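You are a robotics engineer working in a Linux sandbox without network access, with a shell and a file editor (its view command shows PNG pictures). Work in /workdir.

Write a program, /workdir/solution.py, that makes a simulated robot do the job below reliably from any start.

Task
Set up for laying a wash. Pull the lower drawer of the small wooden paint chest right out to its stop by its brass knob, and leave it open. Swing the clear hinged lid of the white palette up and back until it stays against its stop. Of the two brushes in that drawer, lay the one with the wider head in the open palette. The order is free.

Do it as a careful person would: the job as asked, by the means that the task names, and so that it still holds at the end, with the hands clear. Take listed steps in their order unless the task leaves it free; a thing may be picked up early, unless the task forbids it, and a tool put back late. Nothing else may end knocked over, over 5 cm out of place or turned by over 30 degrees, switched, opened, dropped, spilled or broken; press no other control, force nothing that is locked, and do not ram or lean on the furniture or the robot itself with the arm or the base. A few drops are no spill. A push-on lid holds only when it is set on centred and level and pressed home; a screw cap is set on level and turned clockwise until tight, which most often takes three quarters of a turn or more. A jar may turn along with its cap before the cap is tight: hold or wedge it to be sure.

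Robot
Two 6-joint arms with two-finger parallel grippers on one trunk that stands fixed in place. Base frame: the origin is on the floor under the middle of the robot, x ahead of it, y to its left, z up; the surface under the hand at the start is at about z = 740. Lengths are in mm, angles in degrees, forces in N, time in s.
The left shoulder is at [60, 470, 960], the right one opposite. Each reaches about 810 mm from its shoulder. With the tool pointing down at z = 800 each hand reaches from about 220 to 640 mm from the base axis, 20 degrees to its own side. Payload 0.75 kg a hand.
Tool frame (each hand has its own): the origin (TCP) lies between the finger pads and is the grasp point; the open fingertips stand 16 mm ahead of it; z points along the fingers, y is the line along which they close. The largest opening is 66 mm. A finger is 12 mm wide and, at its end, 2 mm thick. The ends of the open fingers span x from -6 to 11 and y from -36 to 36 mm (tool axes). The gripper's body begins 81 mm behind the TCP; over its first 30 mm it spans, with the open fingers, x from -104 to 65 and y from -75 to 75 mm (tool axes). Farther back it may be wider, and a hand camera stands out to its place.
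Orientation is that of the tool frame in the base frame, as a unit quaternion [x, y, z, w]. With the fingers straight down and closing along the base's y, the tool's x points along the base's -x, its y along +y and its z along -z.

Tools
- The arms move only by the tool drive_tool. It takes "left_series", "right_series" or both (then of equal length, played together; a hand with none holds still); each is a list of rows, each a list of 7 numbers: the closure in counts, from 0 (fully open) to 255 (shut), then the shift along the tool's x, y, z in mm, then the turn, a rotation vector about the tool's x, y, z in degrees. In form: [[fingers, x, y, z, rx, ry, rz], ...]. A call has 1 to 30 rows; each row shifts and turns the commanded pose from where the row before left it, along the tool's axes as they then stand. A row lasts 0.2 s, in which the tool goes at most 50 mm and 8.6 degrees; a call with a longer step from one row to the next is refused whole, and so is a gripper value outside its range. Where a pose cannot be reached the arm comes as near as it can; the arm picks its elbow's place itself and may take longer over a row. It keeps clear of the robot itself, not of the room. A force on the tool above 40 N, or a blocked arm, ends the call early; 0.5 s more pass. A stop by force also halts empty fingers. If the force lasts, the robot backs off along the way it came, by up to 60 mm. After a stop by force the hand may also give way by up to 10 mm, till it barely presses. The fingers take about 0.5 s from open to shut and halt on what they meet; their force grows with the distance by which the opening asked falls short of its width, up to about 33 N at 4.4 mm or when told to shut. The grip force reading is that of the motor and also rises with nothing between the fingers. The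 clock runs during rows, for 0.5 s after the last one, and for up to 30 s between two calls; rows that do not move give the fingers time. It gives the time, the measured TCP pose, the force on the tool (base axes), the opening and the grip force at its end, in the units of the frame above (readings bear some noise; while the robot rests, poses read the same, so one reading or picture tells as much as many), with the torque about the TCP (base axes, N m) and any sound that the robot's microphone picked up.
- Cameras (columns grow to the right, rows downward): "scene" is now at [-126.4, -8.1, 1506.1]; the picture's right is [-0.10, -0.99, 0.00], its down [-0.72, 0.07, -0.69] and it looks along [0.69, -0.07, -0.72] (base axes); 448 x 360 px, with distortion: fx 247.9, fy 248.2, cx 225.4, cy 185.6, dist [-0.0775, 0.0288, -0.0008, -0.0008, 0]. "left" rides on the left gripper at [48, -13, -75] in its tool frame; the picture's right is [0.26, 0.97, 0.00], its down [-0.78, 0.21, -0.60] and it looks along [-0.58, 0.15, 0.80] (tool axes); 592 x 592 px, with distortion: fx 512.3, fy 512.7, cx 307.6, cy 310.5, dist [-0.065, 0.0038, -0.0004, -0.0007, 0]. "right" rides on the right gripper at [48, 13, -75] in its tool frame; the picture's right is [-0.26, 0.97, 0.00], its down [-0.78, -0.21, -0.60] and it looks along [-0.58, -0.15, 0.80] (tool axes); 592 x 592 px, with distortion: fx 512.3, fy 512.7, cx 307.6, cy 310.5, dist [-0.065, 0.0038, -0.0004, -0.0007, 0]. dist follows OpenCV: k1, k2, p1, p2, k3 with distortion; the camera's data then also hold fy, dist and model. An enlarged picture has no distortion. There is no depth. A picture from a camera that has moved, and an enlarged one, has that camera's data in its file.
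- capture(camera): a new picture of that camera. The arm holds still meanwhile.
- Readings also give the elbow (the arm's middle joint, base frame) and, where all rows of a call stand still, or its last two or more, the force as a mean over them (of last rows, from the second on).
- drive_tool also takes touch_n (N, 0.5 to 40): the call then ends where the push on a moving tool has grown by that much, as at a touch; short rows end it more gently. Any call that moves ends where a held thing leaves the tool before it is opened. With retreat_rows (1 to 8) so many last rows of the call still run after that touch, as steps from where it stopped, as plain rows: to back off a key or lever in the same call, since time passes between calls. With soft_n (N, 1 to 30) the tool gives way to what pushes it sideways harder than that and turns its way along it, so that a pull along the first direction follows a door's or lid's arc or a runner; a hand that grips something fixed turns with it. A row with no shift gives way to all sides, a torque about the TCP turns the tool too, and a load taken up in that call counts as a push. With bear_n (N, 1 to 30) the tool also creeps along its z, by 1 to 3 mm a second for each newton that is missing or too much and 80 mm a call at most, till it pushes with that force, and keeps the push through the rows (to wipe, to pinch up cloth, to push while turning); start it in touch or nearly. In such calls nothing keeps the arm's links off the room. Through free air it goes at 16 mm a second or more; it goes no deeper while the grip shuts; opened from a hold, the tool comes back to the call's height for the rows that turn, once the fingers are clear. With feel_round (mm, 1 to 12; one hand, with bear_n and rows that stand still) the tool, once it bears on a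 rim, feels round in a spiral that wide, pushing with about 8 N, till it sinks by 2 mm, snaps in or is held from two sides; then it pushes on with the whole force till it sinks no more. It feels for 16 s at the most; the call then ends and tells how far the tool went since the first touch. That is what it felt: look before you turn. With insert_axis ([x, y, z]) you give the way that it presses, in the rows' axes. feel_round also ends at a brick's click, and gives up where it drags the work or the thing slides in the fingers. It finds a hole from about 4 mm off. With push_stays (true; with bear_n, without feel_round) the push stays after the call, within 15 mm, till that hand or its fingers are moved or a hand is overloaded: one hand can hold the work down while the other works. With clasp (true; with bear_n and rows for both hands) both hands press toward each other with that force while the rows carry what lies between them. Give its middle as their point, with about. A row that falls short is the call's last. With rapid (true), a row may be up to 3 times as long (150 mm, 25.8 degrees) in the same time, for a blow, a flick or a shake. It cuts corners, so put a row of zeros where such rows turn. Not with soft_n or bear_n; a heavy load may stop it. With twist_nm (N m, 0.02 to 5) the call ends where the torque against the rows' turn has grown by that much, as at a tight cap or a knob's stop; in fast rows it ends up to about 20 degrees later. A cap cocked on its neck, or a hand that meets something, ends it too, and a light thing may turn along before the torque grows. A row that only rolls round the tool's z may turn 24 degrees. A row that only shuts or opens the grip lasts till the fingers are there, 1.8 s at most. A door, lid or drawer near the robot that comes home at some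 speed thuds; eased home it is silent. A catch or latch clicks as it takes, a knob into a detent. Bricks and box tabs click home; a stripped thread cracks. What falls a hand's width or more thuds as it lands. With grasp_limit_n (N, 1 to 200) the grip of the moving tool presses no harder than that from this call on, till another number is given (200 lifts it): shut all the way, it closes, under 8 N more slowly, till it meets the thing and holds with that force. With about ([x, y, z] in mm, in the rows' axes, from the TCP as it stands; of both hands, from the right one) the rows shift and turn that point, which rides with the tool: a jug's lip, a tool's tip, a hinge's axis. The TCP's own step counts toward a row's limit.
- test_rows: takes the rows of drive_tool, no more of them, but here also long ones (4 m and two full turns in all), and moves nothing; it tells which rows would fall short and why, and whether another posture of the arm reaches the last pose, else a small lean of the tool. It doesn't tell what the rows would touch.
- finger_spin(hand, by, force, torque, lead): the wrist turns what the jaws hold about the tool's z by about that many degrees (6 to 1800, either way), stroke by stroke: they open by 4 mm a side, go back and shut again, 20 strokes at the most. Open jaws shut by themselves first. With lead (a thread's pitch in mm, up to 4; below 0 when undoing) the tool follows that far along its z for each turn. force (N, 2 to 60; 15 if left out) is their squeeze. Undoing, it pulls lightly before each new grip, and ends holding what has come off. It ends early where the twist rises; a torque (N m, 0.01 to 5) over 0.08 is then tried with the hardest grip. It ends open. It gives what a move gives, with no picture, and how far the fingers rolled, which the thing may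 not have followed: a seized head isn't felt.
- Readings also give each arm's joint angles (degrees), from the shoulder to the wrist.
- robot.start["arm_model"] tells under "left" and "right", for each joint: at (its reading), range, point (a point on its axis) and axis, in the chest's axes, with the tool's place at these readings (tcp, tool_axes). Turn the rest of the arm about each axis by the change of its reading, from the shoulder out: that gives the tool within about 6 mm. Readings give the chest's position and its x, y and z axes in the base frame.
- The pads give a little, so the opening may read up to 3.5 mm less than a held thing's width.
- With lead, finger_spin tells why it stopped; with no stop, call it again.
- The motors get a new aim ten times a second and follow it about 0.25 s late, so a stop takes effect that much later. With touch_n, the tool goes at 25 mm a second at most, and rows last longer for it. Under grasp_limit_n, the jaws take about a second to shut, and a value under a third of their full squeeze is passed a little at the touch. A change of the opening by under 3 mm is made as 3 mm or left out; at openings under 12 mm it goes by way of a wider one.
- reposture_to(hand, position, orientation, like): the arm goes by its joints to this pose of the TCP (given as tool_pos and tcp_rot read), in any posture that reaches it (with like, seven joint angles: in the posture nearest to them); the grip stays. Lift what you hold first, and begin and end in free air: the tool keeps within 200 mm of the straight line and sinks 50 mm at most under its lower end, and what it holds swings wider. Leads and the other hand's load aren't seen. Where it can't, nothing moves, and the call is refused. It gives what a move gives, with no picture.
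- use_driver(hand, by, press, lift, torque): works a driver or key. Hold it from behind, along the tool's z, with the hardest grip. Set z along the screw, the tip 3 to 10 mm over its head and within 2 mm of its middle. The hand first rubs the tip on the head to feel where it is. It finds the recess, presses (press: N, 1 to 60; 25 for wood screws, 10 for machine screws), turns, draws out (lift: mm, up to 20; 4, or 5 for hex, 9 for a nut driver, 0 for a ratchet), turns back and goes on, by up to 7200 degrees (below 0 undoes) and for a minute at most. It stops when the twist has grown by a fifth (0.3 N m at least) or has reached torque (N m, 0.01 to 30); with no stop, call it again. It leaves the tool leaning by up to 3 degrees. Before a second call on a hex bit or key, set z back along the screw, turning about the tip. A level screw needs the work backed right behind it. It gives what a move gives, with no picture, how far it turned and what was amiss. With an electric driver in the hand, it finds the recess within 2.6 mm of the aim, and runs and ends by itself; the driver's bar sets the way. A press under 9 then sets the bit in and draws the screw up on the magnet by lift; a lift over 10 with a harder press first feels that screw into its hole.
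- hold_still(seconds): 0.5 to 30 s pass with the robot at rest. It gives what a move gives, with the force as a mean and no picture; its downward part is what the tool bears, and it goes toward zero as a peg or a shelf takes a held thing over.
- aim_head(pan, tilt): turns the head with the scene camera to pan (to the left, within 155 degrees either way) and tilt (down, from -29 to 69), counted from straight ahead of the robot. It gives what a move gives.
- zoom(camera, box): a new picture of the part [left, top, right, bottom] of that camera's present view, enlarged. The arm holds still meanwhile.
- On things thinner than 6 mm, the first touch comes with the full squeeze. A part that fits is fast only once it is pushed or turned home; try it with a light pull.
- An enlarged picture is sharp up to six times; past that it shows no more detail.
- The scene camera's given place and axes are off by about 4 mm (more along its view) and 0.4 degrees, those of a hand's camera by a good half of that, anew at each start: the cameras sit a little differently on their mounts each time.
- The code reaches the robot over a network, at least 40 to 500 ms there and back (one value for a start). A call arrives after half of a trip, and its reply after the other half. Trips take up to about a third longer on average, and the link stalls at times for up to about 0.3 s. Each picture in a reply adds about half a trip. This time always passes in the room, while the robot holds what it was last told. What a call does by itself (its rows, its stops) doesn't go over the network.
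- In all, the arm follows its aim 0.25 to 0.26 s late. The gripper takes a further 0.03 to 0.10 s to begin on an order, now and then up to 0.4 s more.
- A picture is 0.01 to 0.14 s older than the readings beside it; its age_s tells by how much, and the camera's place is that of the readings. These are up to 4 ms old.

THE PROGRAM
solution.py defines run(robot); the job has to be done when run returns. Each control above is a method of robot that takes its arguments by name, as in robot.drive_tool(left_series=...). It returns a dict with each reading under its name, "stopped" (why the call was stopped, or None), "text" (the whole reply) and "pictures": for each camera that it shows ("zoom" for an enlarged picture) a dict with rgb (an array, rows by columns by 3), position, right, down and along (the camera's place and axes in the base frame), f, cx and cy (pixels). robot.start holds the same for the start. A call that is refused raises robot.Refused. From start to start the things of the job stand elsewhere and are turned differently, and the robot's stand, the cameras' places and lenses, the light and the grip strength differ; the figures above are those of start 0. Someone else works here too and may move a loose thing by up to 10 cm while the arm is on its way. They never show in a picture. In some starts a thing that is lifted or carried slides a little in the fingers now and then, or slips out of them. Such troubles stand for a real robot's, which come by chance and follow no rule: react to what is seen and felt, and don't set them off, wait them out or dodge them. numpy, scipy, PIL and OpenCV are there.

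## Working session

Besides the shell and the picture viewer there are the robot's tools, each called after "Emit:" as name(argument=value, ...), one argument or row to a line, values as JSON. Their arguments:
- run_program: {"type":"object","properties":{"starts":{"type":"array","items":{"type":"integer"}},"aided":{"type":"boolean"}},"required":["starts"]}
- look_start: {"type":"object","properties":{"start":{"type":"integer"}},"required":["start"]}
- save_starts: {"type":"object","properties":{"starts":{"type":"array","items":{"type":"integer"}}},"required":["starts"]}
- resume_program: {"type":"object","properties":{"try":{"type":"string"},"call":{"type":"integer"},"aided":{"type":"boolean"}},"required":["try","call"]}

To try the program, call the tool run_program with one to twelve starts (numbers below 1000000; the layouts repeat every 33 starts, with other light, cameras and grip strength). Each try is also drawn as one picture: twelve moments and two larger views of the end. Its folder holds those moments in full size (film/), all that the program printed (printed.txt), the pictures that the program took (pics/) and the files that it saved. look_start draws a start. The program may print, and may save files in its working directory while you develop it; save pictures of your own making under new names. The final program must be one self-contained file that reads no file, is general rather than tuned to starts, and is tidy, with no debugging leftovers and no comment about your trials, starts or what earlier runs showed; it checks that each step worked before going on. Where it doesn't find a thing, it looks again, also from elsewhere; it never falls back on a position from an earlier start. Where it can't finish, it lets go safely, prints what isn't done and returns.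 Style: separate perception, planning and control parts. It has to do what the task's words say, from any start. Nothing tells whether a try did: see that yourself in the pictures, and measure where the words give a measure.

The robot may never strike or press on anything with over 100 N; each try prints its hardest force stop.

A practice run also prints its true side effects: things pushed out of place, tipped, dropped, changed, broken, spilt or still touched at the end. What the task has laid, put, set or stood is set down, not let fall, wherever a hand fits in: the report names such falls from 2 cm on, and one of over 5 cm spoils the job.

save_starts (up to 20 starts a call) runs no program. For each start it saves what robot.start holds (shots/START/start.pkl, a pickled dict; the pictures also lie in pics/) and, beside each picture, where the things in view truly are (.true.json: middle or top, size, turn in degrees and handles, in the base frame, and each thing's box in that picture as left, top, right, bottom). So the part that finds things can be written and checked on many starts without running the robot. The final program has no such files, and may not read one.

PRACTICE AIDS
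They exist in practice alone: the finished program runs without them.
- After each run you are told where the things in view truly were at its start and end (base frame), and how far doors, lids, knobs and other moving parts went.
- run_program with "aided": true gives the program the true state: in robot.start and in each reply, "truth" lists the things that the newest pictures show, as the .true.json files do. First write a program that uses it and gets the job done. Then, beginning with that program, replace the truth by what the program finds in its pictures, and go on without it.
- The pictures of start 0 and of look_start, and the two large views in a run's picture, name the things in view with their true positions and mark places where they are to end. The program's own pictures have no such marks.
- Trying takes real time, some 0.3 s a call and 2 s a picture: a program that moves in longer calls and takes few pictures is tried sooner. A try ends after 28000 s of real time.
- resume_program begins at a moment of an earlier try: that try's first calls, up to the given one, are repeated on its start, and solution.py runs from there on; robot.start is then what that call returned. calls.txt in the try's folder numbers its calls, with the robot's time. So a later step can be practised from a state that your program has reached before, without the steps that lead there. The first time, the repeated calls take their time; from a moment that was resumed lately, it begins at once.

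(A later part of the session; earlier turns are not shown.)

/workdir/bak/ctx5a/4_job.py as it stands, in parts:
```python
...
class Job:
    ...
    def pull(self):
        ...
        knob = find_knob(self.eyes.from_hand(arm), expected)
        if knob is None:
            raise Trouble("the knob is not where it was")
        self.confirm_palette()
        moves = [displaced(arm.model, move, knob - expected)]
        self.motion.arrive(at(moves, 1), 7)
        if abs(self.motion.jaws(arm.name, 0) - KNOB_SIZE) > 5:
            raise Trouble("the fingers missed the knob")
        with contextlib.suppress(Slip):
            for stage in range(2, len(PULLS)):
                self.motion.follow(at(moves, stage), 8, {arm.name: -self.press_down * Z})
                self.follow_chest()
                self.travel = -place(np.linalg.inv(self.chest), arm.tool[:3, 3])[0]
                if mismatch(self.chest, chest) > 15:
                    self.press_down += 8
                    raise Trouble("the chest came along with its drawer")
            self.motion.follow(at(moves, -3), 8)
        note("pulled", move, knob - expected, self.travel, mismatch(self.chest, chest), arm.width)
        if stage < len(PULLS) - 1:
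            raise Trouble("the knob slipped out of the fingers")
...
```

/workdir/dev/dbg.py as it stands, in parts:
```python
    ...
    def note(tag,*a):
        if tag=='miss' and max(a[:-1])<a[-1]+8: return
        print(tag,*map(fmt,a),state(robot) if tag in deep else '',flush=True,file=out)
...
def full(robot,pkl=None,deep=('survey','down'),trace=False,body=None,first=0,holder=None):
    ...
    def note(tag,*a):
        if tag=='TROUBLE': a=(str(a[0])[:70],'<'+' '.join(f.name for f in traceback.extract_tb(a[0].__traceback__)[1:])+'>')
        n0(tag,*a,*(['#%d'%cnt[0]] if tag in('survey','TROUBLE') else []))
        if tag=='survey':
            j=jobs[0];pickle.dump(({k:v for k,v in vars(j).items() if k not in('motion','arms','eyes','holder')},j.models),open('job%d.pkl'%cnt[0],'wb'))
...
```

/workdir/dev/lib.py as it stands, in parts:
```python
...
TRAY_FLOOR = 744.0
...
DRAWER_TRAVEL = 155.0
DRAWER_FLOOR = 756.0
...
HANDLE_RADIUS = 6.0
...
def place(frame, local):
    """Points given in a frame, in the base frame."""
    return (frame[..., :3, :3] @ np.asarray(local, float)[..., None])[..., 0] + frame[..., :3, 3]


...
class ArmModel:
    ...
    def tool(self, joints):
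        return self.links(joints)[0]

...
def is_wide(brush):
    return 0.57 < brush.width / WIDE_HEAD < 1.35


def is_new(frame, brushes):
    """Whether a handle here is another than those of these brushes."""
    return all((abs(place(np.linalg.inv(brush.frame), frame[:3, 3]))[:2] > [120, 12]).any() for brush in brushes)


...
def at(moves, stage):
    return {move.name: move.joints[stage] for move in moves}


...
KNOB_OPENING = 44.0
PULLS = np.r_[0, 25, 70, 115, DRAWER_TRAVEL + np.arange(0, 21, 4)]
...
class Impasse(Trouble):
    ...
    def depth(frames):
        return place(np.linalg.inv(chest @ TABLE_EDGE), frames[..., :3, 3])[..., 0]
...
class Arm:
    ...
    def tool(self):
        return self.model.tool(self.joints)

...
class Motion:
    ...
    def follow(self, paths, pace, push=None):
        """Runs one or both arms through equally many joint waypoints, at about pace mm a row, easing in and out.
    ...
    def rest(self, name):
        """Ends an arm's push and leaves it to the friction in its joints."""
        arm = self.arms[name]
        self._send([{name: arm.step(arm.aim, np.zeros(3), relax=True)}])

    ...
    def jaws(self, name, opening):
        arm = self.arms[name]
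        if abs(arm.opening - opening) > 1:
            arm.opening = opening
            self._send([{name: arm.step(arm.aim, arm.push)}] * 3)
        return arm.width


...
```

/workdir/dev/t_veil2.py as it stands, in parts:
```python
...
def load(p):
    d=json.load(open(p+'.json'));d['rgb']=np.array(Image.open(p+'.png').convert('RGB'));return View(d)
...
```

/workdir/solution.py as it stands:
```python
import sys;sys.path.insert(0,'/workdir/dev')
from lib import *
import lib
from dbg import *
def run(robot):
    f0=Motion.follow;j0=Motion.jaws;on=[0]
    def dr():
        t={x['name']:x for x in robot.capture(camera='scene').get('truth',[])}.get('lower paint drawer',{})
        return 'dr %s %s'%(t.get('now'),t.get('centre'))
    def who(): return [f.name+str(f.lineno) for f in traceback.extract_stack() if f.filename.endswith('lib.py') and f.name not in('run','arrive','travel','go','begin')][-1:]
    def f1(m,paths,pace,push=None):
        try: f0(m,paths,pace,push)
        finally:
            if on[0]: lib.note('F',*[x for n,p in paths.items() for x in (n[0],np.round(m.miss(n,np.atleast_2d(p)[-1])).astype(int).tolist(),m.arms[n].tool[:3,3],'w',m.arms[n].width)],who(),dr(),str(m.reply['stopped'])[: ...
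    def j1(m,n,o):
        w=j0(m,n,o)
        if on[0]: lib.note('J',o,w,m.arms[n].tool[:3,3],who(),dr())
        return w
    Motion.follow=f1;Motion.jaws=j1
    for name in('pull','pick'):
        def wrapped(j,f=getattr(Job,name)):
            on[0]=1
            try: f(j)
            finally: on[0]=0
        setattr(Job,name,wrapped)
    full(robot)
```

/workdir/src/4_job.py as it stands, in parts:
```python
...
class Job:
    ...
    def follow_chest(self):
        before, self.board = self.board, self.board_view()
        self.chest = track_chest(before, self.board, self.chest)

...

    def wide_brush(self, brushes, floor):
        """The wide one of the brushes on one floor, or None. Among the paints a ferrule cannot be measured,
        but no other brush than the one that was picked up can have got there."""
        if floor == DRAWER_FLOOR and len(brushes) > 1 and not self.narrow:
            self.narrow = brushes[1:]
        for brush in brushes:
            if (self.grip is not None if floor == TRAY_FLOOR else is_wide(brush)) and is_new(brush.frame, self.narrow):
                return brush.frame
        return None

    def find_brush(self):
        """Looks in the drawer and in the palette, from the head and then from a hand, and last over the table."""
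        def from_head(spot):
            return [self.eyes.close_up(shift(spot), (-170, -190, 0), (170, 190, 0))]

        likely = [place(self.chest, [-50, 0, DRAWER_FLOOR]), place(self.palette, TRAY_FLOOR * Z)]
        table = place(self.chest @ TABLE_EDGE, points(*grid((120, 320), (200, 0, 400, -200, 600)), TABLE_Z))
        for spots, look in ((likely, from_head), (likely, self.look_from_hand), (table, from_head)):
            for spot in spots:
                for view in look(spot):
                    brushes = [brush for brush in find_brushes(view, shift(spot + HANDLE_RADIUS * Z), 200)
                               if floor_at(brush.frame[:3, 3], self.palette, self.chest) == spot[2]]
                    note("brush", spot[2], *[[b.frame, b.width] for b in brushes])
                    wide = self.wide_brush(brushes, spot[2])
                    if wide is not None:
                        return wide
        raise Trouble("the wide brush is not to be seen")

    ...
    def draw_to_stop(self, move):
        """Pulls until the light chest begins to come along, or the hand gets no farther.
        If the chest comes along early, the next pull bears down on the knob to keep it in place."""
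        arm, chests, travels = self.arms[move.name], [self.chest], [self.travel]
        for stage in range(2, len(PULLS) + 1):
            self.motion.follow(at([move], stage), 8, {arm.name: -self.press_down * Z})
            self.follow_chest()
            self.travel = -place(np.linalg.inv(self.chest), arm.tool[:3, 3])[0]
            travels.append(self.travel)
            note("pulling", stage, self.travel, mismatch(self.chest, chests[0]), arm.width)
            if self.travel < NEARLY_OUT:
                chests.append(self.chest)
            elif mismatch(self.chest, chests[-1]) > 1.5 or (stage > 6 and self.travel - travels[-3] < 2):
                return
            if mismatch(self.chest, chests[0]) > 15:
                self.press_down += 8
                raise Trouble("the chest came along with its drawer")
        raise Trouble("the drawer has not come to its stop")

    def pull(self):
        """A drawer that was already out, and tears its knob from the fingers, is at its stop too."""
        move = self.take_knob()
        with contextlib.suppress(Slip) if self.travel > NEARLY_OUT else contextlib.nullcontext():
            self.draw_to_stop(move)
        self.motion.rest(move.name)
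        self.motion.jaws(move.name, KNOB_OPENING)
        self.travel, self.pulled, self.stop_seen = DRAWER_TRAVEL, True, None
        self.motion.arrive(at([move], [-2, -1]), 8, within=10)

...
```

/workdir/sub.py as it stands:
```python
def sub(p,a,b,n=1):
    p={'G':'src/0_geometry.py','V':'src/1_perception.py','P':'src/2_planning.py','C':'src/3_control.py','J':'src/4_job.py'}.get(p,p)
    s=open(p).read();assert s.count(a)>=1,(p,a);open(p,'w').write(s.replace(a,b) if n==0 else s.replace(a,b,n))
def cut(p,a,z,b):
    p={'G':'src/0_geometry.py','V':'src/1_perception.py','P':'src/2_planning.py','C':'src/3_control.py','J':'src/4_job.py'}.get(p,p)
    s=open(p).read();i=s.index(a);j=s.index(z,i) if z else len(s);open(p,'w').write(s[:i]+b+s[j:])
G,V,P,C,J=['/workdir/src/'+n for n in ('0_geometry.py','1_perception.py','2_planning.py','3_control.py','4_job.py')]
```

```bash
cd /workdir; for s in 277 278 280 263; do echo == $s; grep -n "^knob\|^pulling\|draw_to_stop\|take_knob\|pull[0-9]\|^stop\|TROUBLE\|^survey" runs/107_start$s/notes.txt | cut -c1-170 | head -48; done
```

```text
== 277
4:survey <380 98 y31.1> <610 -202 y4.2> 0 -1.0 #15 T[387 103 756 y32.0 t0 lid -0.0 dr 0.0]
10:survey <380 98 y31.1> <610 -201 y4.2> 0 1.0 #53 T[387 103 756 y32.0 t0 lid -0.0 dr 0.0]
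16:survey <380 98 y31.1> <611 -202 y4.2> 0 -1.0 #90 T[387 103 756 y32.0 t0 lid -0.0 dr 0.0]
25:survey <380 97 y32.6> <611 -202 y4.2> 0 0.00 #125 T[387 102 756 y33.0 t0 lid 2.6 dr 0.0]
33:survey <394 133 y9.5> <611 -202 y4.2> 0 -2.0 #156 T[401 139 756 y10.0 t0 lid 2.6 dr 0.0]
46:survey <394 134 y9.7> <611 -202 y4.2> 109.0 0.00 #185 T[401 140 756 y10.0 t0 lid 109.0 dr 0.0]
47:J 44.0 44.0 [296.5 -641.7 1079.9] [take_knob1868] dr 0.0 [734.0, -191.0, 769.0] 
48:F r [1 1 0] [290.7 -645.7 1104.9] w 44.0 [take_knob1868] dr 0.0 [734.0, -191.0, 769.0] None 
49:F r [-3 0 0] [525.8 -173.1 867.2] w 44.0 [take_knob1868] dr 0.0 [734.0, -191.0, 769.0] None 
50:F r [0 2 0] [555.0 -204.6 809.0] w 44.0 [take_knob1868] dr 0.0 [734.0, -191.0, 769.0] None 
51:F r [0 -2 -3] [554.6 -207.8 806.6] w 44.0 [take_knob1869] dr 0.0 [734.0, -191.0, 769.0] None 
52:F r [1 1 1] [556.1 -205.2 810.1] w 44.0 [take_knob1869] dr 0.0 [734.0, -191.0, 769.0] None 
53:F r [0 -1 0] [554.2 -206.6 808.7] w 44.0 [take_knob1869] dr 0.0 [734.0, -191.0, 769.0] None 
56:F r [-1 0 2] [615.9 -203.3 785.1] w 44.0 [take_knob1876] dr 0.0 [734.0, -191.0, 769.0] None 
57:F r [1 -2 0] [617.9 -205.2 782.9] w 44.0 [take_knob1876] dr 0.0 [734.0, -191.0, 769.0] None 
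58:F r [0 3 0] [616.1 -200.5 783.2] w 44.0 [take_knob1876] dr 0.0 [734.0, -191.0, 769.0] None 
59:F r [-1 -2 -2] [615.5 -205.7 780.6] w 44.0 [take_knob1876] dr 0.0 [734.0, -191.0, 769.0] None 
60:J 0 19.2 [614.6 -206.1 779.5] [take_knob1877] dr -0.0 [734.0, -191.0, 769.0] 
61:knob r27 [8.9 -1.4 2.1] 
62:F r [-2 -2 -8] [589.3 -207.4 774.9] w 0.00 [draw_to_stop1887] dr 17.0 [718.0, -192.0, 769.0] stopped in row 12 (right hand): the held thin 
63:TROUBLE stopped in row 12 (right hand): the held thing left the tool; the comm <wrapped pull draw_to_stop f1 follow _send> #203 
67:survey <394 134 y9.7> <604 -202 y4.2> 109.0 9.0 #218 T[401 140 756 y10.0 t0 lid 109.0 dr 16.9]
68:J 44.0 44.0 [299.4 -638.5 1080.4] [take_knob1868] dr 16.9 [718.0, -192.0, 769.0] 
69:F r [1 -2 -2] [514.7 -168.8 877.0] w 44.0 [take_knob1868] dr 16.9 [718.0, -192.0, 769.0] None 
70:F r [-1 2 2] [542.1 -204.6 818.0] w 44.0 [take_knob1868] dr 16.9 [718.0, -192.0, 769.0] None 
71:F r [1 -1 0] [543.8 -207.5 816.1] w 44.0 [take_knob1869] dr 16.9 [718.0, -192.0, 769.0] None 
72:F r [0 1 0] [543.4 -205.6 816.1] w 44.0 [take_knob1869] dr 16.9 [718.0, -192.0, 769.0] None 
75:F r [0 -2 -1] [599.9 -206.3 782.7] w 44.0 [take_knob1876] dr 16.9 [718.0, -192.0, 769.0] None 
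76:F r [2 1 3] [602.0 -204.0 786.0] w 44.0 [take_knob1876] dr 16.9 [718.0, -192.0, 769.0] None 
77:F r [-2 -1 -3] [597.7 -206.0 781.0] w 44.0 [take_knob1876] dr 16.9 [718.0, -192.0, 769.0] None 
78:F r [2 2 3] [602.0 -202.9 786.2] w 44.0 [take_knob1876] dr 16.9 [718.0, -192.0, 769.0] None 
79:J 0 21.3 [603.3 -206.3 786.1] [take_knob1877] dr 16.5 [718.0, -192.0, 769.0] 
80:knob r28 [8.5 -1.9 2.5] 
81:F r [2 -2 2] [586.4 -207.6 785.8] w 21.3 [draw_to_stop1887] dr 33.4 [701.0, -193.0, 769.0] None 
82:pulling 2 17.5 0.00 21.3 
83:F r [3 -2 2] [542.1 -211.5 785.4] w 21.3 [draw_to_stop1887] dr 77.7 [657.0, -197.0, 769.0] None 
84:pulling 3 62.0 0.00 21.3 
85:F r [3 -3 2] [497.7 -215.2 785.2] w 21.3 [draw_to_stop1887] dr 122.2 [613.0, -200.0, 769.0] None 
86:pulling 4 106.5 0.00 21.3 
87:F r [7 -4 2] [461.6 -219.7 785.3] w 21.3 [draw_to_stop1887] dr 155.0 [577.0, -204.0, 769.0] None 
88:pulling 5 138.9 4.0 21.3 
89:F r [8 -5 2] [458.6 -220.5 785.1] w 21.3 [draw_to_stop1887] dr 155.0 [574.0, -205.0, 769.0] None 
90:pulling 6 139.0 7.0 21.3 
91:F r [8 -6 2] [454.8 -221.8 785.2] w 21.3 [draw_to_stop1887] dr 155.0 [570.0, -206.0, 769.0] None 
92:pulling 7 138.8 11.0 21.3 
93:F r [8 -6 2] [450.9 -222.3 785.3] w 21.3 [draw_to_stop1887] dr 155.0 [566.0, -206.0, 769.0] None 
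94:pulling 8 138.7 15.0 21.3 
95:TROUBLE the chest came along with its drawer <wrapped pull draw_to_stop> #247 
== 278
4:survey <427 107 y27.6> <642 -298 y4.4> 0 -2.0 #16 T[414 99 756 y28.0 t0 lid -0.0 dr 0.0]
10:survey <428 106 y27.6> <640 -298 y4.4> 0 -2.0 #55 T[414 99 756 y28.0 t0 lid -0.0 dr 0.0]
16:survey <427 107 y27.6> <640 -298 y4.4> 0 -2.0 #89 T[414 99 756 y28.0 t0 lid -0.0 dr 0.0]
25:survey <427 106 y28.9> <643 -297 y4.4> 0 0.00 #124 T[414 98 756 y29.0 t0 lid 2.6 dr 0.0]
38:survey <427 105 y28.8> <642 -298 y4.4> 109.0 -2.0 #159 T[414 98 756 y29.0 t0 lid 109.0 dr 0.0]
39:J 44.0 44.0 [297.1 -641.3 1082.7] [take_knob1868] dr 0.0 [735.0, -290.0, 769.0] 
40:F r [3 -3 1] [569.9 -281.6 862.5] w 44.0 [take_knob1868] dr 0.0 [735.0, -290.0, 769.0] None 
41:F r [0 0 -1] [586.0 -302.0 808.0] w 44.0 [take_knob1868] dr 0.0 [735.0, -290.0, 769.0] None 
42:F r [1 0 0] [586.2 -302.0 809.2] w 44.0 [take_knob1869] dr 0.0 [735.0, -290.0, 769.0] None 
45:F r [-1 1 0] [635.0 -291.9 782.2] w 44.0 [take_knob1876] dr 0.0 [735.0, -290.0, 769.0] None 
46:F r [1 0 1] [637.5 -293.2 782.8] w 44.0 [take_knob1876] dr 0.0 [735.0, -290.0, 769.0] None 
47:F r [0 -1 0] [636.1 -293.8 782.4] w 44.0 [take_knob1876] dr 0.0 [735.0, -290.0, 769.0] None 
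48:J 0 21.3 [636.1 -293.6 782.6] [take_knob1877] dr 0.0 [735.0, -291.0, 769.0] 
49:knob r28 [-2.2 5.5 1.2] 
50:F r [2 0 0] [613.1 -294.9 782.1] w 21.3 [draw_to_stop1887] dr 23.2 [711.0, -292.0, 769.0] None 
51:pulling 2 28.1 0.00 21.3 
52:F r [3 -1 0] [569.5 -298.7 782.0] w 21.0 [draw_to_stop1887] dr 66.7 [668.0, -296.0, 769.0] None 
53:pulling 3 71.9 0.00 21.0 
54:F r [3 0 -1] [524.4 -301.9 781.7] w 21.0 [draw_to_stop1887] dr 112.0 [623.0, -300.0, 769.0] None 
55:pulling 4 117.1 0.00 21.0 
56:F r [2 0 -1] [484.0 -305.1 781.2] w 21.0 [draw_to_stop1887] dr 152.1 [583.0, -303.0, 769.0] None 
57:pulling 5 157.7 0.00 21.0 
58:F r [3 -1 -1] [480.8 -305.6 781.1] w 21.0 [draw_to_stop1887] dr 155.0 [580.0, -303.0, 769.0] None 
59:pulling 6 160.8 0.00 21.0 
60:F r [1 -1 -4] [474.7 -305.8 778.8] w 17.1 [draw_to_stop1887] dr 155.0 [580.0, -303.0, 769.0] None 
61:pulling 7 166.9 0.00 17.1 
62:F r [2 -1 -4] [472.3 -306.5 778.6] w 16.0 [draw_to_stop1887] dr 155.0 [579.0, -304.0, 769.0] None 
63:pulling 8 168.4 1.00 16.0 
64:F r [3 -2 -4] [468.5 -307.8 778.4] w 16.0 [draw_to_stop1887] dr 155.0 [575.0, -305.0, 769.0] None 
65:pulling 9 168.3 5.0 16.0 
66:TROUBLE stopped in row 1 (right hand): the held thing left the tool; the comma <wrapped pull rest _send> #189 
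70:survey <427 105 y28.8> <637 -298 y4.4> 109.0 160.0 #200 T[414 98 756 y29.0 t0 lid 109.0 dr 154.8]
91:TROUBLE stopped in row 8 (right hand): the held thing left the tool; the comma <move_brush hand_over begin go travel f1 follow _send> #217 
95:survey <427 107 y28.8> <637 -298 y4.4> 109.0 157.0 #227 T[414 98 756 y29.0 t0 lid 109.0 dr 152.9]
112:TROUBLE the wide brush is not to be seen <survey find_brush> #255 
116:survey <427 107 y28.8> <637 -298 y4.4> 109.0 158.0 #268 T[414 98 756 y29.0 t0 lid 109.0 dr 152.9]
133:TROUBLE the wide brush is not to be seen <survey find_brush> #295 
137:survey <427 107 y28.8> <637 -298 y4.4> 109.0 157.0 #308 T[414 98 756 y29.0 t0 lid 109.0 dr 152.9]
154:TROUBLE the wide brush is not to be seen <survey find_brush> #335 
158:survey <428 106 y28.8> <637 -298 y4.4> 109.0 158.0 #348 T[414 98 756 y29.0 t0 lid 109.0 dr 152.9]
175:TROUBLE the wide brush is not to be seen <survey find_brush> #375 
179:survey <428 106 y28.8> <637 -298 y4.4> 109.0 158.0 #388 T[414 98 756 y29.0 t0 lid 109.0 dr 152.9]
196:TROUBLE the wide brush is not to be seen <survey find_brush> #415 
200:survey <427 105 y28.8> <637 -298 y4.4> 109.0 157.0 #428 T[414 98 756 y29.0 t0 lid 109.0 dr 152.9]
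217:TROUBLE the wide brush is not to be seen <survey find_brush> #455 
221:survey <427 105 y28.8> <637 -298 y4.4> 109.0 158.0 #468 T[414 98 756 y29.0 t0 lid 109.0 dr 152.9]
238:TROUBLE the wide brush is not to be seen <survey find_brush> #495 
== 280
4:survey <406 30 y-110.2> <673 -252 y4.4> 0 -2.0 #16 T[404 32 756 y-110.0 t0 lid -0.0 dr 0.0]
10:survey <406 30 y-110.2> <674 -252 y4.4> 0 0.00 #51 T[404 32 756 y-110.0 t0 lid -0.0 dr 0.0]
16:survey <406 30 y-110.2> <673 -252 y4.4> 0 -1.0 #86 T[404 32 756 y-110.0 t0 lid -0.0 dr 0.0]
22:TROUBLE stopped in row 13 (left hand): the force on the tool passed its limit  <work_on_lid unlatch pry squeeze f1 follow _send> #103 
25:survey <406 28 y-110.0> <674 -252 y4.4> 0 0.00 #115 T[403 30 756 y-110.0 t0 lid 2.6 dr 0.0]
34:survey <404 29 y-109.9> <674 -252 y4.4> 0 -1.0 #146 T[402 30 756 y-110.0 t0 lid 2.6 dr 0.0]
42:survey <390 51 y-114.2> <673 -252 y4.4> 0 -1.0 #174 T[388 53 756 y-114.0 t0 lid 2.6 dr 0.0]
57:survey <385 39 y-113.9> <673 -252 y4.4> 109.0 -1.0 #212 T[384 40 756 y-114.0 t0 lid 109.0 dr 0.0]
58:J 44.0 44.0 [302.0 -641.2 1080.2] [take_knob1868] dr 0.0 [784.0, -241.0, 769.0] 
59:F r [-4 1 -5] [601.7 -234.5 838.9] w 44.0 [take_knob1868] dr 0.0 [784.0, -241.0, 769.0] None 
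60:F r [1 0 2] [618.3 -255.5 811.3] w 44.0 [take_knob1868] dr 0.0 [784.0, -241.0, 769.0] None 
61:F r [-1 0 -2] [616.2 -256.1 807.4] w 44.0 [take_knob1869] dr 0.0 [784.0, -241.0, 769.0] None 
62:F r [0 1 1] [617.4 -255.1 809.8] w 44.0 [take_knob1869] dr 0.0 [784.0, -241.0, 769.0] None 
65:F r [0 1 1] [671.8 -252.4 779.8] w 44.0 [take_knob1876] dr 0.0 [784.0, -241.0, 769.0] None 
66:F r [0 0 0] [672.4 -253.7 778.9] w 44.0 [take_knob1876] dr 0.0 [784.0, -241.0, 769.0] None 
67:J 0 21.2 [672.7 -253.6 779.3] [take_knob1877] dr -0.0 [784.0, -241.0, 769.0] 
68:knob r25 [2.0 -2.1 -2.5] 
69:F r [1 0 1] [648.3 -255.6 779.6] w 21.2 [draw_to_stop1887] dr 24.2 [760.0, -243.0, 769.0] None 
70:pulling 2 24.9 0.00 21.2 
71:F r [2 1 1] [604.0 -258.8 779.9] w 21.2 [draw_to_stop1887] dr 68.4 [716.0, -246.0, 769.0] None 
72:pulling 3 69.4 0.00 21.2 
73:F r [3 1 1] [559.8 -261.9 779.7] w 21.2 [draw_to_stop1887] dr 112.6 [672.0, -250.0, 769.0] None 
74:pulling 4 113.6 0.00 21.2 
75:F r [3 1 2] [520.8 -264.9 780.1] w 21.2 [draw_to_stop1887] dr 151.5 [633.0, -253.0, 769.0] None 
76:pulling 5 152.7 0.00 21.2 
77:F r [3 1 2] [516.7 -265.1 780.0] w 21.2 [draw_to_stop1887] dr 155.0 [630.0, -253.0, 769.0] None 
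78:pulling 6 156.8 0.00 21.2 
79:F r [6 -1 2] [515.1 -267.5 780.2] w 21.1 [draw_to_stop1887] dr 155.0 [628.0, -255.0, 769.0] None 
80:pulling 7 156.6 2.2 21.1 
81:J 44.0 44.0 [512.4 -268.1 778.5] [pull1907] dr 155.0 [628.0, -255.0, 769.0] 
82:F r [-1 -2 -7] [481.4 -270.7 822.0] w 44.0 [pull1909] dr 155.0 [628.0, -255.0, 769.0] None 
86:stop 155.0 155.0 
87:survey <385 39 y-113.9> <671 -253 y4.4> 109.0 155.0 #248 T[384 40 756 y-114.0 t0 lid 109.0 dr 155.0]
114:stop 153.0 155.0 
115:survey <384 38 y-114.0> <671 -253 y4.4> 109.0 153.0 #284 T[382 39 756 y-114.0 t0 lid 109.0 dr 152.7]
== 263
4:survey <439 131 y82.7> <667 -204 y4.7> 0 -1.0 #15 T[444 138 756 y83.0 t0 lid -0.0 dr 0.0]
10:survey <439 131 y82.7> <667 -204 y4.7> 0 -2.0 #54 T[444 138 756 y83.0 t0 lid -0.0 dr 0.0]
16:survey <439 131 y82.7> <668 -205 y4.7> 0 0.00 #90 T[444 138 756 y83.0 t0 lid -0.0 dr 0.0]
24:survey <436 130 y118.3> <668 -205 y4.7> 0 0.00 #123 T[441 136 756 y118.0 t0 lid -0.0 dr 0.0]
33:survey <435 129 y117.8> <668 -205 y4.7> 0 0.00 #155 T[440 136 756 y118.0 t0 lid 2.6 dr 0.0]
41:survey <436 140 y101.7> <667 -204 y4.7> 0 -2.0 #186 T[442 147 756 y102.0 t0 lid 2.6 dr 0.0]
54:survey <436 140 y101.6> <668 -205 y4.7> 109.0 0.00 #223 T[442 147 756 y102.0 t0 lid 109.0 dr 0.0]
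55:J 44.0 44.1 [297.6 -640.9 1083.8] [take_knob1868] dr 0.0 [784.0, -191.0, 769.0] 
56:F r [1 0 2] [588.8 -168.3 879.0] w 44.1 [take_knob1868] dr 0.0 [784.0, -191.0, 769.0] None 
57:F r [1 -1 -1] [613.5 -210.3 808.3] w 44.1 [take_knob1868] dr 0.0 [784.0, -191.0, 769.0] None 
58:F r [-2 1 -4] [610.3 -208.4 805.3] w 44.1 [take_knob1869] dr 0.0 [784.0, -191.0, 769.0] None 
59:F r [0 -1 0] [612.4 -210.5 808.9] w 44.1 [take_knob1869] dr 0.0 [784.0, -191.0, 769.0] None 
60:F r [0 2 0] [612.3 -207.8 809.2] w 44.1 [take_knob1869] dr 0.0 [784.0, -191.0, 769.0] None 
61:F r [0 0 0] [612.5 -209.6 809.4] w 44.1 [take_knob1869] dr 0.0 [784.0, -191.0, 769.0] None 
64:F r [1 1 5] [668.6 -210.4 783.0] w 44.1 [take_knob1876] dr 0.0 [784.0, -191.0, 769.0] None 
65:F r [1 1 1] [668.9 -209.7 778.8] w 44.1 [take_knob1876] dr 0.0 [784.0, -191.0, 769.0] None 
66:F r [-2 -1 -3] [666.2 -212.5 774.5] w 44.1 [take_knob1876] dr 0.0 [784.0, -191.0, 769.0] None 
67:F r [1 0 1] [669.0 -210.7 778.9] w 44.1 [take_knob1876] dr 0.0 [784.0, -191.0, 769.0] None 
68:J 0 18.9 [668.4 -208.7 778.9] [take_knob1877] dr 0.6 [784.0, -191.0, 769.0] 
69:knob r26 [2.6 -6.2 -3.2] 
70:F r [-2 3 1] [641.0 -210.7 779.2] w 18.9 [draw_to_stop1887] dr 27.8 [757.0, -193.0, 769.0] None 
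71:pulling 2 27.6 0.00 18.9 
72:F r [-1 3 1] [597.0 -213.9 779.3] w 18.9 [draw_to_stop1887] dr 72.0 [713.0, -197.0, 769.0] None 
73:pulling 3 71.7 0.00 18.9 
74:F r [0 4 2] [553.5 -217.0 779.3] w 18.9 [draw_to_stop1887] dr 115.5 [669.0, -201.0, 769.0] None 
75:pulling 4 115.3 0.00 18.9 
76:F r [0 4 2] [513.5 -220.0 779.8] w 18.9 [draw_to_stop1887] dr 155.0 [630.0, -204.0, 769.0] None 
77:pulling 5 155.4 0.00 18.9 
78:F r [3 1 2] [511.8 -222.8 779.8] w 18.9 [draw_to_stop1887] dr 155.0 [628.0, -206.0, 769.0] None 
79:pulling 6 155.3 2.2 18.9 
80:J 44.0 44.1 [510.2 -225.2 777.9] [pull1907] dr 155.0 [628.0, -206.0, 769.0] 
81:F r [-1 -2 -4] [477.2 -229.1 823.8] w 44.1 [pull1909] dr 155.0 [628.0, -206.0, 769.0] None 
85:stop 155.0 155.0 
86:survey <436 140 y101.7> <666 -206 y4.7> 109.0 155.0 #261 T[442 147 756 y102.0 t0 lid 109.0 dr 155.0]
119:stop 155.0 155.0 
120:survey <437 140 y101.7> <666 -206 y4.7> 109.0 155.0 #319 T[442 147 756 y102.0 t0 lid 109.0 dr 153.9]
```

```bash
cd /workdir; cat > /tmp/ed.py <<'E'
from sub import *
cut(J,'    def wide_brush(self','    def find_brush','''    def wide_brush(self, brushes, floor):
        """The wide one of the brushes on one floor, or None. A ferrule cannot be measured on every ground; but once
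        the wide brush has been picked up, it is the one in the palette, or the other one where the narrow one lies."""
        if floor == DRAWER_FLOOR and len(brushes) > 1 and not self.narrow:
            self.narrow = brushes[1:]
        others = [brush for brush in brushes if is_new(brush.frame, self.narrow)]
        if self.grip is None or (floor != TRAY_FLOOR and len(others) == len(brushes)):
            others = [brush for brush in others if floor != TRAY_FLOOR and is_wide(brush)]
        return others[0].frame if others else None

''')
sub(J,'''        arm, chests, travels = self.arms[move.name], [self.chest], [self.travel]
        for stage in range(2, len(PULLS) + 1):
            self.motion.follow(at([move], stage), 8, {arm.name: -self.press_down * Z})
            self.follow_chest()
            self.travel = -place(np.linalg.inv(self.chest), arm.tool[:3, 3])[0]
''','''        def depth():
            return place(np.linalg.inv(self.chest), arm.tool[:3, 3])[0]

        arm, chests, travels = self.arms[move.name], [self.chest], [self.travel]
        shut = depth() + self.travel
        for stage in range(2, len(PULLS) + 1):
            try:
                self.motion.follow(at([move], stage), 8, {arm.name: -self.press_down * Z})
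            finally:
                self.follow_chest()
                self.travel = shut - depth()
''')
sub(J,'''        self.motion.rest(move.name)
        self.motion.jaws(move.name, KNOB_OPENING)
        self.travel, self.pulled''','''        with contextlib.suppress(Slip):
            self.motion.rest(move.name)
        self.motion.jaws(move.name, KNOB_OPENING)
        self.travel, self.pulled''')
E
PYTHONPATH=. python3 /tmp/ed.py; grep -n "def draw_to_stop" -A42 src/4_job.py; cat dev/e_res.py; cat build.sh
```

```text
411:    def draw_to_stop(self, move):
412-        """Pulls until the light chest begins to come along, or the hand gets no farther.
413-        If the chest comes along early, the next pull bears down on the knob to keep it in place."""
414-        def depth():
415-            return place(np.linalg.inv(self.chest), arm.tool[:3, 3])[0]
416-
417-        arm, chests, travels = self.arms[move.name], [self.chest], [self.travel]
418-        shut = depth() + self.travel
419-        for stage in range(2, len(PULLS) + 1):
420-            try:
421-                self.motion.follow(at([move], stage), 8, {arm.name: -self.press_down * Z})
422-            finally:
423-                self.follow_chest()
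424-                self.travel = shut - depth()
425-            travels.append(self.travel)
426-            note("pulling", stage, self.travel, mismatch(self.chest, chests[0]), arm.width)
427-            if self.travel < NEARLY_OUT:
428-                chests.append(self.chest)
429-            elif mismatch(self.chest, chests[-1]) > 1.5 or (stage > 6 and self.travel - travels[-3] < 2):
430-                return
431-            if mismatch(self.chest, chests[0]) > 15:
432-                self.press_down += 8
433-                raise Trouble("the chest came along with its drawer")
434-        raise Trouble("the drawer has not come to its stop")
435-
436-    def pull(self):
437-        """A drawer that was already out, and tears its knob from the fingers, is at its stop too."""
438-        move = self.take_knob()
439-        with contextlib.suppress(Slip) if self.travel > NEARLY_OUT else contextlib.nullcontext():
440-            self.draw_to_stop(move)
441-        with contextlib.suppress(Slip):
442-            self.motion.rest(move.name)
443-        self.motion.jaws(move.name, KNOB_OPENING)
444-        self.travel, self.pulled, self.stop_seen = DRAWER_TRAVEL, True, None
445-        self.motion.arrive(at([move], [-2, -1]), 8, within=10)
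446-
447-    # ---- the brush ----
448-
449-    def check_hold(self, arm):
450-        note("hold", arm.name, arm.width)
451-        if not holds_brush(arm.width):
452-            raise Trouble("the brush is not between the fingers")
453-
from dbg import *
def run(robot): full(robot,'071_start132/job207.pkl')
#!/bin/bash
# lib = all parts (with note() debug calls); final = note() statements stripped; else experiment importing lib
cd /workdir; python3 - "$@" <<'P'
import glob,sys,ast
s='\n\n'.join(open(f).read() for f in sorted(glob.glob('src/[0-9]*.py')))
open('dev/lib.py','w').write(s+"\n\ndef note(*a): pass\n")
if len(sys.argv)>1:
    if sys.argv[1]=='final':
        drop={i for n in ast.walk(ast.parse(s)) if isinstance(n,ast.Expr) and isinstance(n.value,ast.Call) and getattr(n.value.func,'id','')=='note' for i in range(n.lineno,n.end_lineno+1)}
        s=''.join(l for i,l in enumerate(s.splitlines(True),1) if i not in drop and 'self.reply = ' not in l);ast.parse(s)
    else: s="import sys;sys.path.insert(0,'/workdir/dev')\nfrom lib import *\nimport lib\n"+open(sys.argv[1]).read()
    open('solution.py','w').write(s)
P
```

```bash
cd /workdir; cat > /tmp/ed.py <<'E'
from sub import *
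sub(J,'''                self.travel = shut - depth()
            travels.append(self.travel)
            note("pulling", stage, self.travel,''','''                travels.append(shut - depth())
                self.travel = min(travels[-1], DRAWER_TRAVEL)
            note("pulling", stage, travels[-1],''')
sub(J,'(stage > 6 and self.travel - travels[-3] < 2)','(stage > 6 and travels[-1] - travels[-3] < 2)')
E
PYTHONPATH=. python3 /tmp/ed.py; cat > dev/e_res.py <<'E'
from dbg import *
def run(robot): full(robot,'107_start278/job228.pkl')
E
./build.sh dev/e_res.py; awk 'length>120{print FILENAME": "FNR}' src/*.py; sed -n 250,262p runs/107_start278/calls.txt; python3 -c "
import sys;sys.path.insert(0,'dev');import lib,pickle
d,ms=pickle.load(open('runs/107_start278/job228.pkl','rb'));print({k:(v if k in('pulled','travel','stop_seen','lid_angle') else v is not None) for k,v in d.items()},len(d['narrow']))"
```

```text
250 684.9 s drive_tool
251 685.4 s zoom
252 686.1 s zoom
253 686.6 s zoom
254 687.1 s zoom
255 687.7 s zoom
256 688.2 s capture
257 688.8 s zoom
258 690.0 s zoom
259 692.6 s drive_tool
260 696.1 s drive_tool
261 700.4 s drive_tool
262 700.8 s capture
{'pry_force': True, 'palette': True, 'home': True, 'chest': True, 'board': True, 'paints': True, 'veiled': True, 'brush': True, 'grip': True, 'stop_seen': None, 'lid_angle': 109.0, 'travel': np.float64(157.0), 'press_down': True, 'shoves': True, 'returns': True, 'unlatched': True, 'pulled': False, 'narrow': True} 1
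```

Emit:
resume_program(
  try="107_start278",
  call=250,
  aided=true,
)

```text
start 278: the program ran to its end; ended at 990 s after 118 calls; force stops 0; side effects: none; picture: runs/108_start278/film.png
truly, at the start (base frame, mm): lower paint drawer middle [735.0, -290.0, 769.0], slid to 0.0 (shut 0.0, open 155.0); palette lid middle [417.0, 100.0, 784.0], turned to -0.0 degrees (shut 0.0, open 109.0); palette middle [414.0, 99.0, 756.0], turned 28.0 degrees
truly, at the end (base frame, mm): lower paint drawer middle [574.0, -305.0, 769.0], slid to 155.0 (shut 0.0, open 155.0); palette lid middle [256.0, 11.0, 853.0], turned to 109.0 degrees (shut 0.0, open 109.0); wide wash brush middle [426.0, 80.0, 751.0], turned -44.0 degrees; palette middle [414.0, 98.0, 756.0], turned 29.0 degrees
truly, parts that move: lower paint drawer slides from 0 (shut) to 155 (open) mm: 0 at the start, 0 to 155 on the way, 155 at the end; palette lid turns from 0 (shut) to 109 (open) degrees: -0 at the start, -0 to 109 on the way, 109 at the end; upper paint drawer slides from 0 (shut) to 155 (open) mm: 0 at the start, 0 to 0 on the way, 0 at the end; dryer switch slides from 0 (shut) to 12 (open) mm: 0 at the start, 0 to 0 on the way, 0 at the end; easel frame turns from 0 (shut) to 7 (open) degrees: 0 at the start, 0 to 0 on the way, 0 at the end; bucket handle turns from -36 (shut) to 100 (open) degrees: -36 at the start, -36 to -36 on the way, -36 at the end
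Done.
```

```bash
cd /workdir; cat runs/108_start278/notes.txt | cut -c1-170
```

```text
share 0.77 <428 106 y28.8> <428 105 y28.8> 
clear 128.9 
travel 0.22 0.02 
survey <428 105 y28.8> <637 -298 y4.4> 109.0 158.0 #5 T[414 98 756 y29.0 t0 lid 109.0 dr 152.9]
brush 756.0 [<621 -281 y-84.0> 13.0] 
brush 744.0 
brush 756.0 [<624 -276 y-84.0> 12.0] [<551 -254 y-90.0> 10.0] 
sight 0.37 -0.02 
pick r3 -3.5 
floor [2.7 -0.61 4.4] 
hold right 10.9 
hold right 10.9 
meeting 35.6 -12.4 14.6 0.91 980.0 25.0 150.0 
meet r20 l22 
hold right 10.6 
grip [4.0 -0.00 2.0 74.0 -0.00 2.0] 
lay l25 
confirm 0.70 1.3 0.35 
confirm level 0.01 
hold left 5.0 
down [-3.4 1.0 -1.7] T[414 98 756 y29.0 t0 lid 109.0 dr 154.3]
share 0.77 <428 106 y28.8> <427 105 y28.8> 
clear 127.7 
travel 0.22 0.02 
survey <427 105 y28.8> <637 -298 y4.4> 109.0 159.0 #70 T[414 98 756 y29.0 t0 lid 109.0 dr 154.3]
brush 756.0 [<619 -281 y-84.0> 13.4] 
brush 744.0 [<418 107 y-44.0> 23.8] 
confirm 0.77 0.12 0.31 
confirm level 0.01 
knob r30 [5.5 4.8 0.46] 
pulling 2 159.0 0.00 19.6 
pulling 3 159.2 0.00 19.6 
pulling 4 159.3 0.00 19.3 
pulling 5 159.4 0.00 19.3 
pulling 6 159.4 0.00 19.3 
pulling 7 159.5 1.00 19.3 
share 0.77 <428 106 y28.8> <427 105 y28.8> 
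clear 127.7 
travel 0.22 0.02 
stop 160.0 160.0 
survey <427 105 y28.8> <636 -299 y4.4> 109.0 160.0 #112 T[414 98 756 y29.0 t0 lid 109.0 dr 155.0]
brush 756.0 [<618 -281 y-84.0> 11.0] 
brush 744.0 [<418 107 y-44.0> 25.0] 
```

View /workdir/runs/108_start278/film.png

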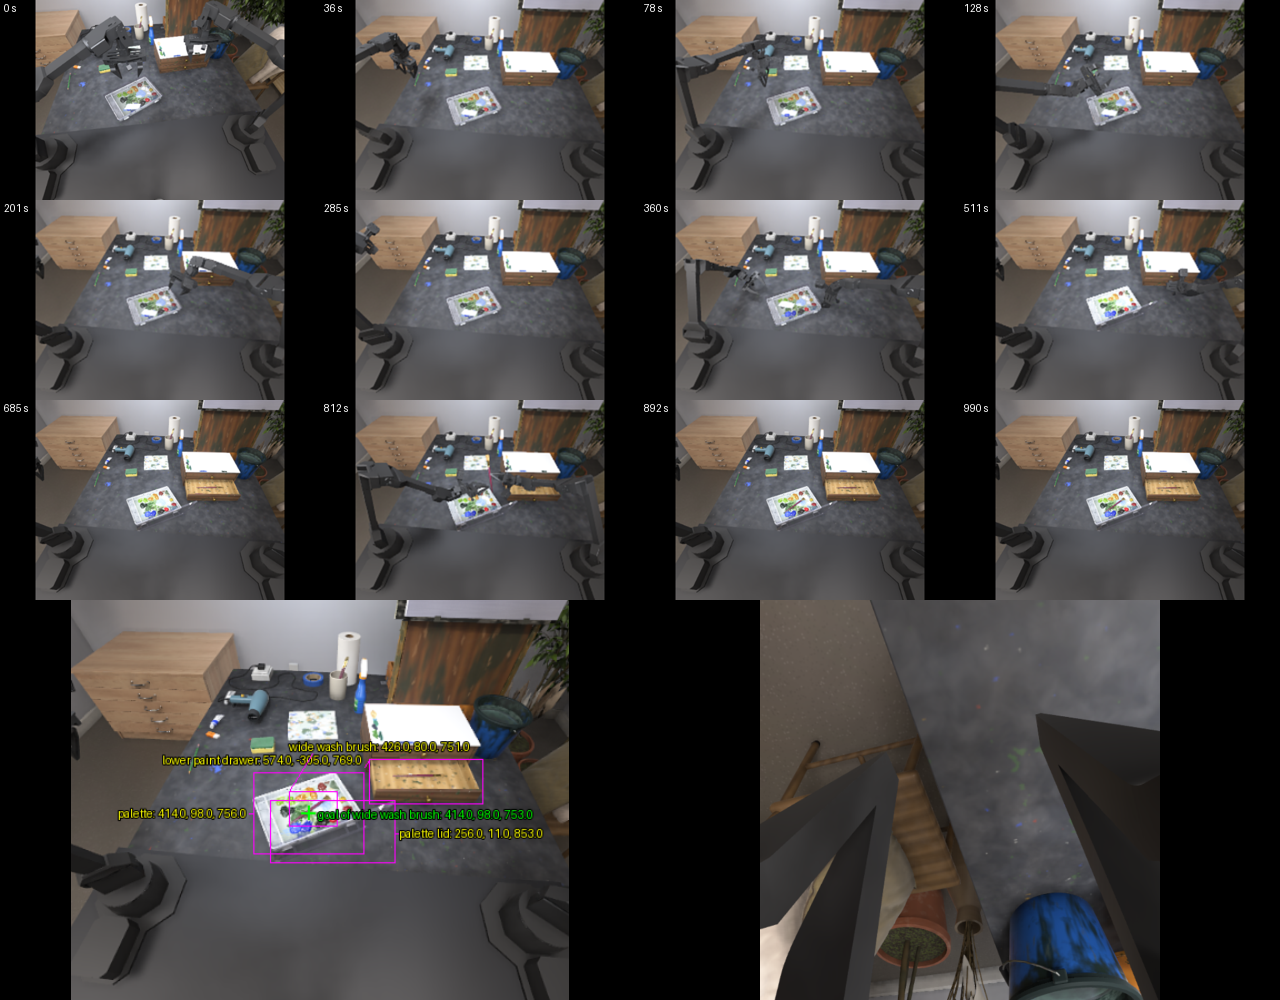

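```bash
cd /workdir; grep -h "^hold [lr]" runs/*/notes.txt | awk '{printf "%.0f\n",$3}' | sort -n | uniq -c; grep -H "^hold [lr]" runs/*/notes.txt | awk '$3<5.5' | head -20
```

```text
     22 0
      4 5
     11 6
     33 7
     23 8
    215 9
     90 10
      7 11
runs/044_start3/notes.txt:hold right 0.00 
runs/046_start3/notes.txt:hold right 0.00 
runs/046_start3/notes.txt:hold left 0.00 
runs/064_start106/notes.txt:hold left 0.00 
runs/064_start106/notes.txt:hold left 0.00 
runs/064_start106/notes.txt:hold left 0.00 
runs/064_start106/notes.txt:hold left 0.00 
runs/064_start106/notes.txt:hold left 0.00 
runs/064_start106/notes.txt:hold left 0.00 
runs/064_start106/notes.txt:hold left 0.00 
runs/064_start106/notes.txt:hold left 0.00 
runs/064_start106/notes.txt:hold left 0.00 
runs/064_start106/notes.txt:hold left 0.00 
runs/064_start106/notes.txt:hold left 0.00 
runs/064_start106/notes.txt:hold left 0.00 
runs/064_start106/notes.txt:hold left 0.00 
runs/064_start106/notes.txt:hold left 0.00 
runs/064_start106/notes.txt:hold left 0.00 
runs/064_start106/notes.txt:hold left 0.00 
runs/064_start106/notes.txt:hold left 0.00 
```

```bash
cd /workdir; PYTHONPATH=. python3 -c "
from sub import *
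sub(P,'return 4 < width < 2 * HANDLE_RADIUS + 5','return 2.5 < width < 2 * HANDLE_RADIUS + 5')"; ./build.sh; cd dev; cat t_el.py | head -30; timeout 570 python3 t_el.py > /tmp/el_new.txt 2>&1; cat /tmp/el_new.txt | cut -c1-170
```

```text
from t_job import *
f0=FMotion.follow
def f1(s,paths,*a,**k):
    for n,p in paths.items():
        p=np.atleast_2d(p);e=p[:,2].min()
        if e<48:
            who=[f.name for f in traceback.extract_stack() if f.filename.endswith('lib.py') and f.name in('shove','pry','swing','pull','pick','hand_over','set_down','calibrate','put_back','nudge','tip_back')][-1:]
            key=(n[0],*who);W.el[key]=min(W.el.get(key,99),e)
    f0(s,paths,*a,**k)
FMotion.follow=FMotion.arrive=FMotion.travel=f1
def two(a):
    W.el={};return one(a)+' '+' '.join('%s:%.0f'%('-'.join(k),v) for k,v in W.el.items())
if __name__=='__main__':
    from multiprocessing import Pool
    K=int(os.environ.get("K",1));K0=int(os.environ.get("K0",0))
    for r in Pool(2).imap(two,[(s,k) for s in [int(a) for a in sys.argv[1:]] or [i for i in range(33) if i not in(6,8)] for k in range(K0,K0+K)]): print(r,flush=True)
 0/0 ( -36   11 -15) b-52,46,-87 shove pry pry pry shove pull swing Done. 13s transit0.2 
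 1/0 (  15   11   1) b-58,69,-85 pry pry shove pull swing over Done. 36s transit0.2 
 2/0 (  -4    4  11) b-59,29,-89 shove pry swing pull over Done. 28s transit0.2 
 3/0 (  -2   -2  -9) b-53,29,-87 shove pry swing pull over Done. 35s transit0.3 r-shove:48 r-swing:48
 4/0 (  27   -0  19) b-67,23,-92 shove pry pry shove swing pull Done. 73s transit0.1 
 5/0 (   6    6 -10) b-54,9,-90 pry pry shove swing pull over Done. 40s transit0.2 l-swing:48
 7/0 (  -3  -36  21) b-68,29,-86 shove pry swing pull over Done. 42s transit0.6 r-hand_over:38
 9/0 ( -28   38  14) b-60,71,-87 pry shove swing pull Done. 9s transit0.3 r:44
10/0 (  -5   22   1) b-66,29,-90 pry shove swing pull Done. 5s transit0.1 r-pick:47
11/0 (  -7    3  11) b-59,29,-93 shove pry swing pull over Done. 30s transit0.2 r-shove:47 l-swing:40
12/0 (  -4    3   1) b-63,9,-92 pry pry swing pull over Done. 25s transit0.3 
13/0 (   9   25 -19) b-60,94,-89 pry shove swing pull over Done. 24s transit0.3 
14/0 (  14   -8  -0) b-56,29,-93 pry shove swing pull over Done. 20s transit0.2 
15/0 (   3   -3   3) b-56,29,-92 pry swing pull over Done. 26s transit0.1 
16/0 ( -13   16  -0) b-54,-27,-91 pry shove swing pull Done. 11s transit0.3 
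17/0 (  32    3  24) b-53,-17,-95 shove pry swing pull Done. 28s transit0.5 
18/0 (  -8   -7  -2) b-53,29,-93 pry pry pry swing pull over Done. 21s transit0.2 
19/0 (  -8   22  -1) b-53,29,-93 pry shove pry swing pull Done. 9s transit0.3 
20/0 (   4    9  21) b-65,90,-89 shove pry shove swing pull over Done. 37s transit0.2 r-pick:43 r-hand_over:40
21/0 (  -2    5 -12) b-63,29,-95 shove pry pry pry shove swing pull Done. 16s transit0.1 
22/0 ( -13   39  22) b-66,29,-91 pry shove swing pull Done. 8s transit0.1 
23/0 (   1   35 -25) b-62,29,-92 shove pry swing pull Done. 7s transit0.1 
24/0 (  10   12 -12) b-58,24,-86 shove pry pry swing pull over Done. 41s transit0.3 r-swing:47
25/0 ( -38    1 -26) b-61,29,-88 pry shove swing pull Done. 6s transit0.1 
26/0 ( -25   10 -14) b-69,29,-91 shove pry swing pull Done. 13s transit0.6 
27/0 (  -2    1   1) b-64,79,-94 pry swing pull over Done. 28s transit0.3 
28/0 (   1   -7  24) b-52,29,-94 shove pry swing pull over Done. 30s transit0.2 
29/0 (   4    9  -2) b-63,29,-93 pry swing pull over Done. 30s transit0.7 
30/0 (   8    7  13) b-67,29,-92 shove pry pry shove swing pull Done. 11s transit0.1 
31/0 (  -5  -11   2) b-69,29,-89 pry pry swing pull over Done. 18s transit0.3 r-pick:42
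32/0 (  -1   10  19) b-59,29,-85 shove pry pry shove swing pull over Done. 36s transit0.2 l-swing:48
```

```bash
cd /workdir; ./build.sh final; python3 -c "import solution"; awk 'length>120' solution.py | wc -l; grep -c "note(" solution.py; mkdir -p bak/ctx13a; cp src/*.py bak/ctx13a/; cp solution.py bak/solution_ctx13a.py
```

```text
0
0
```

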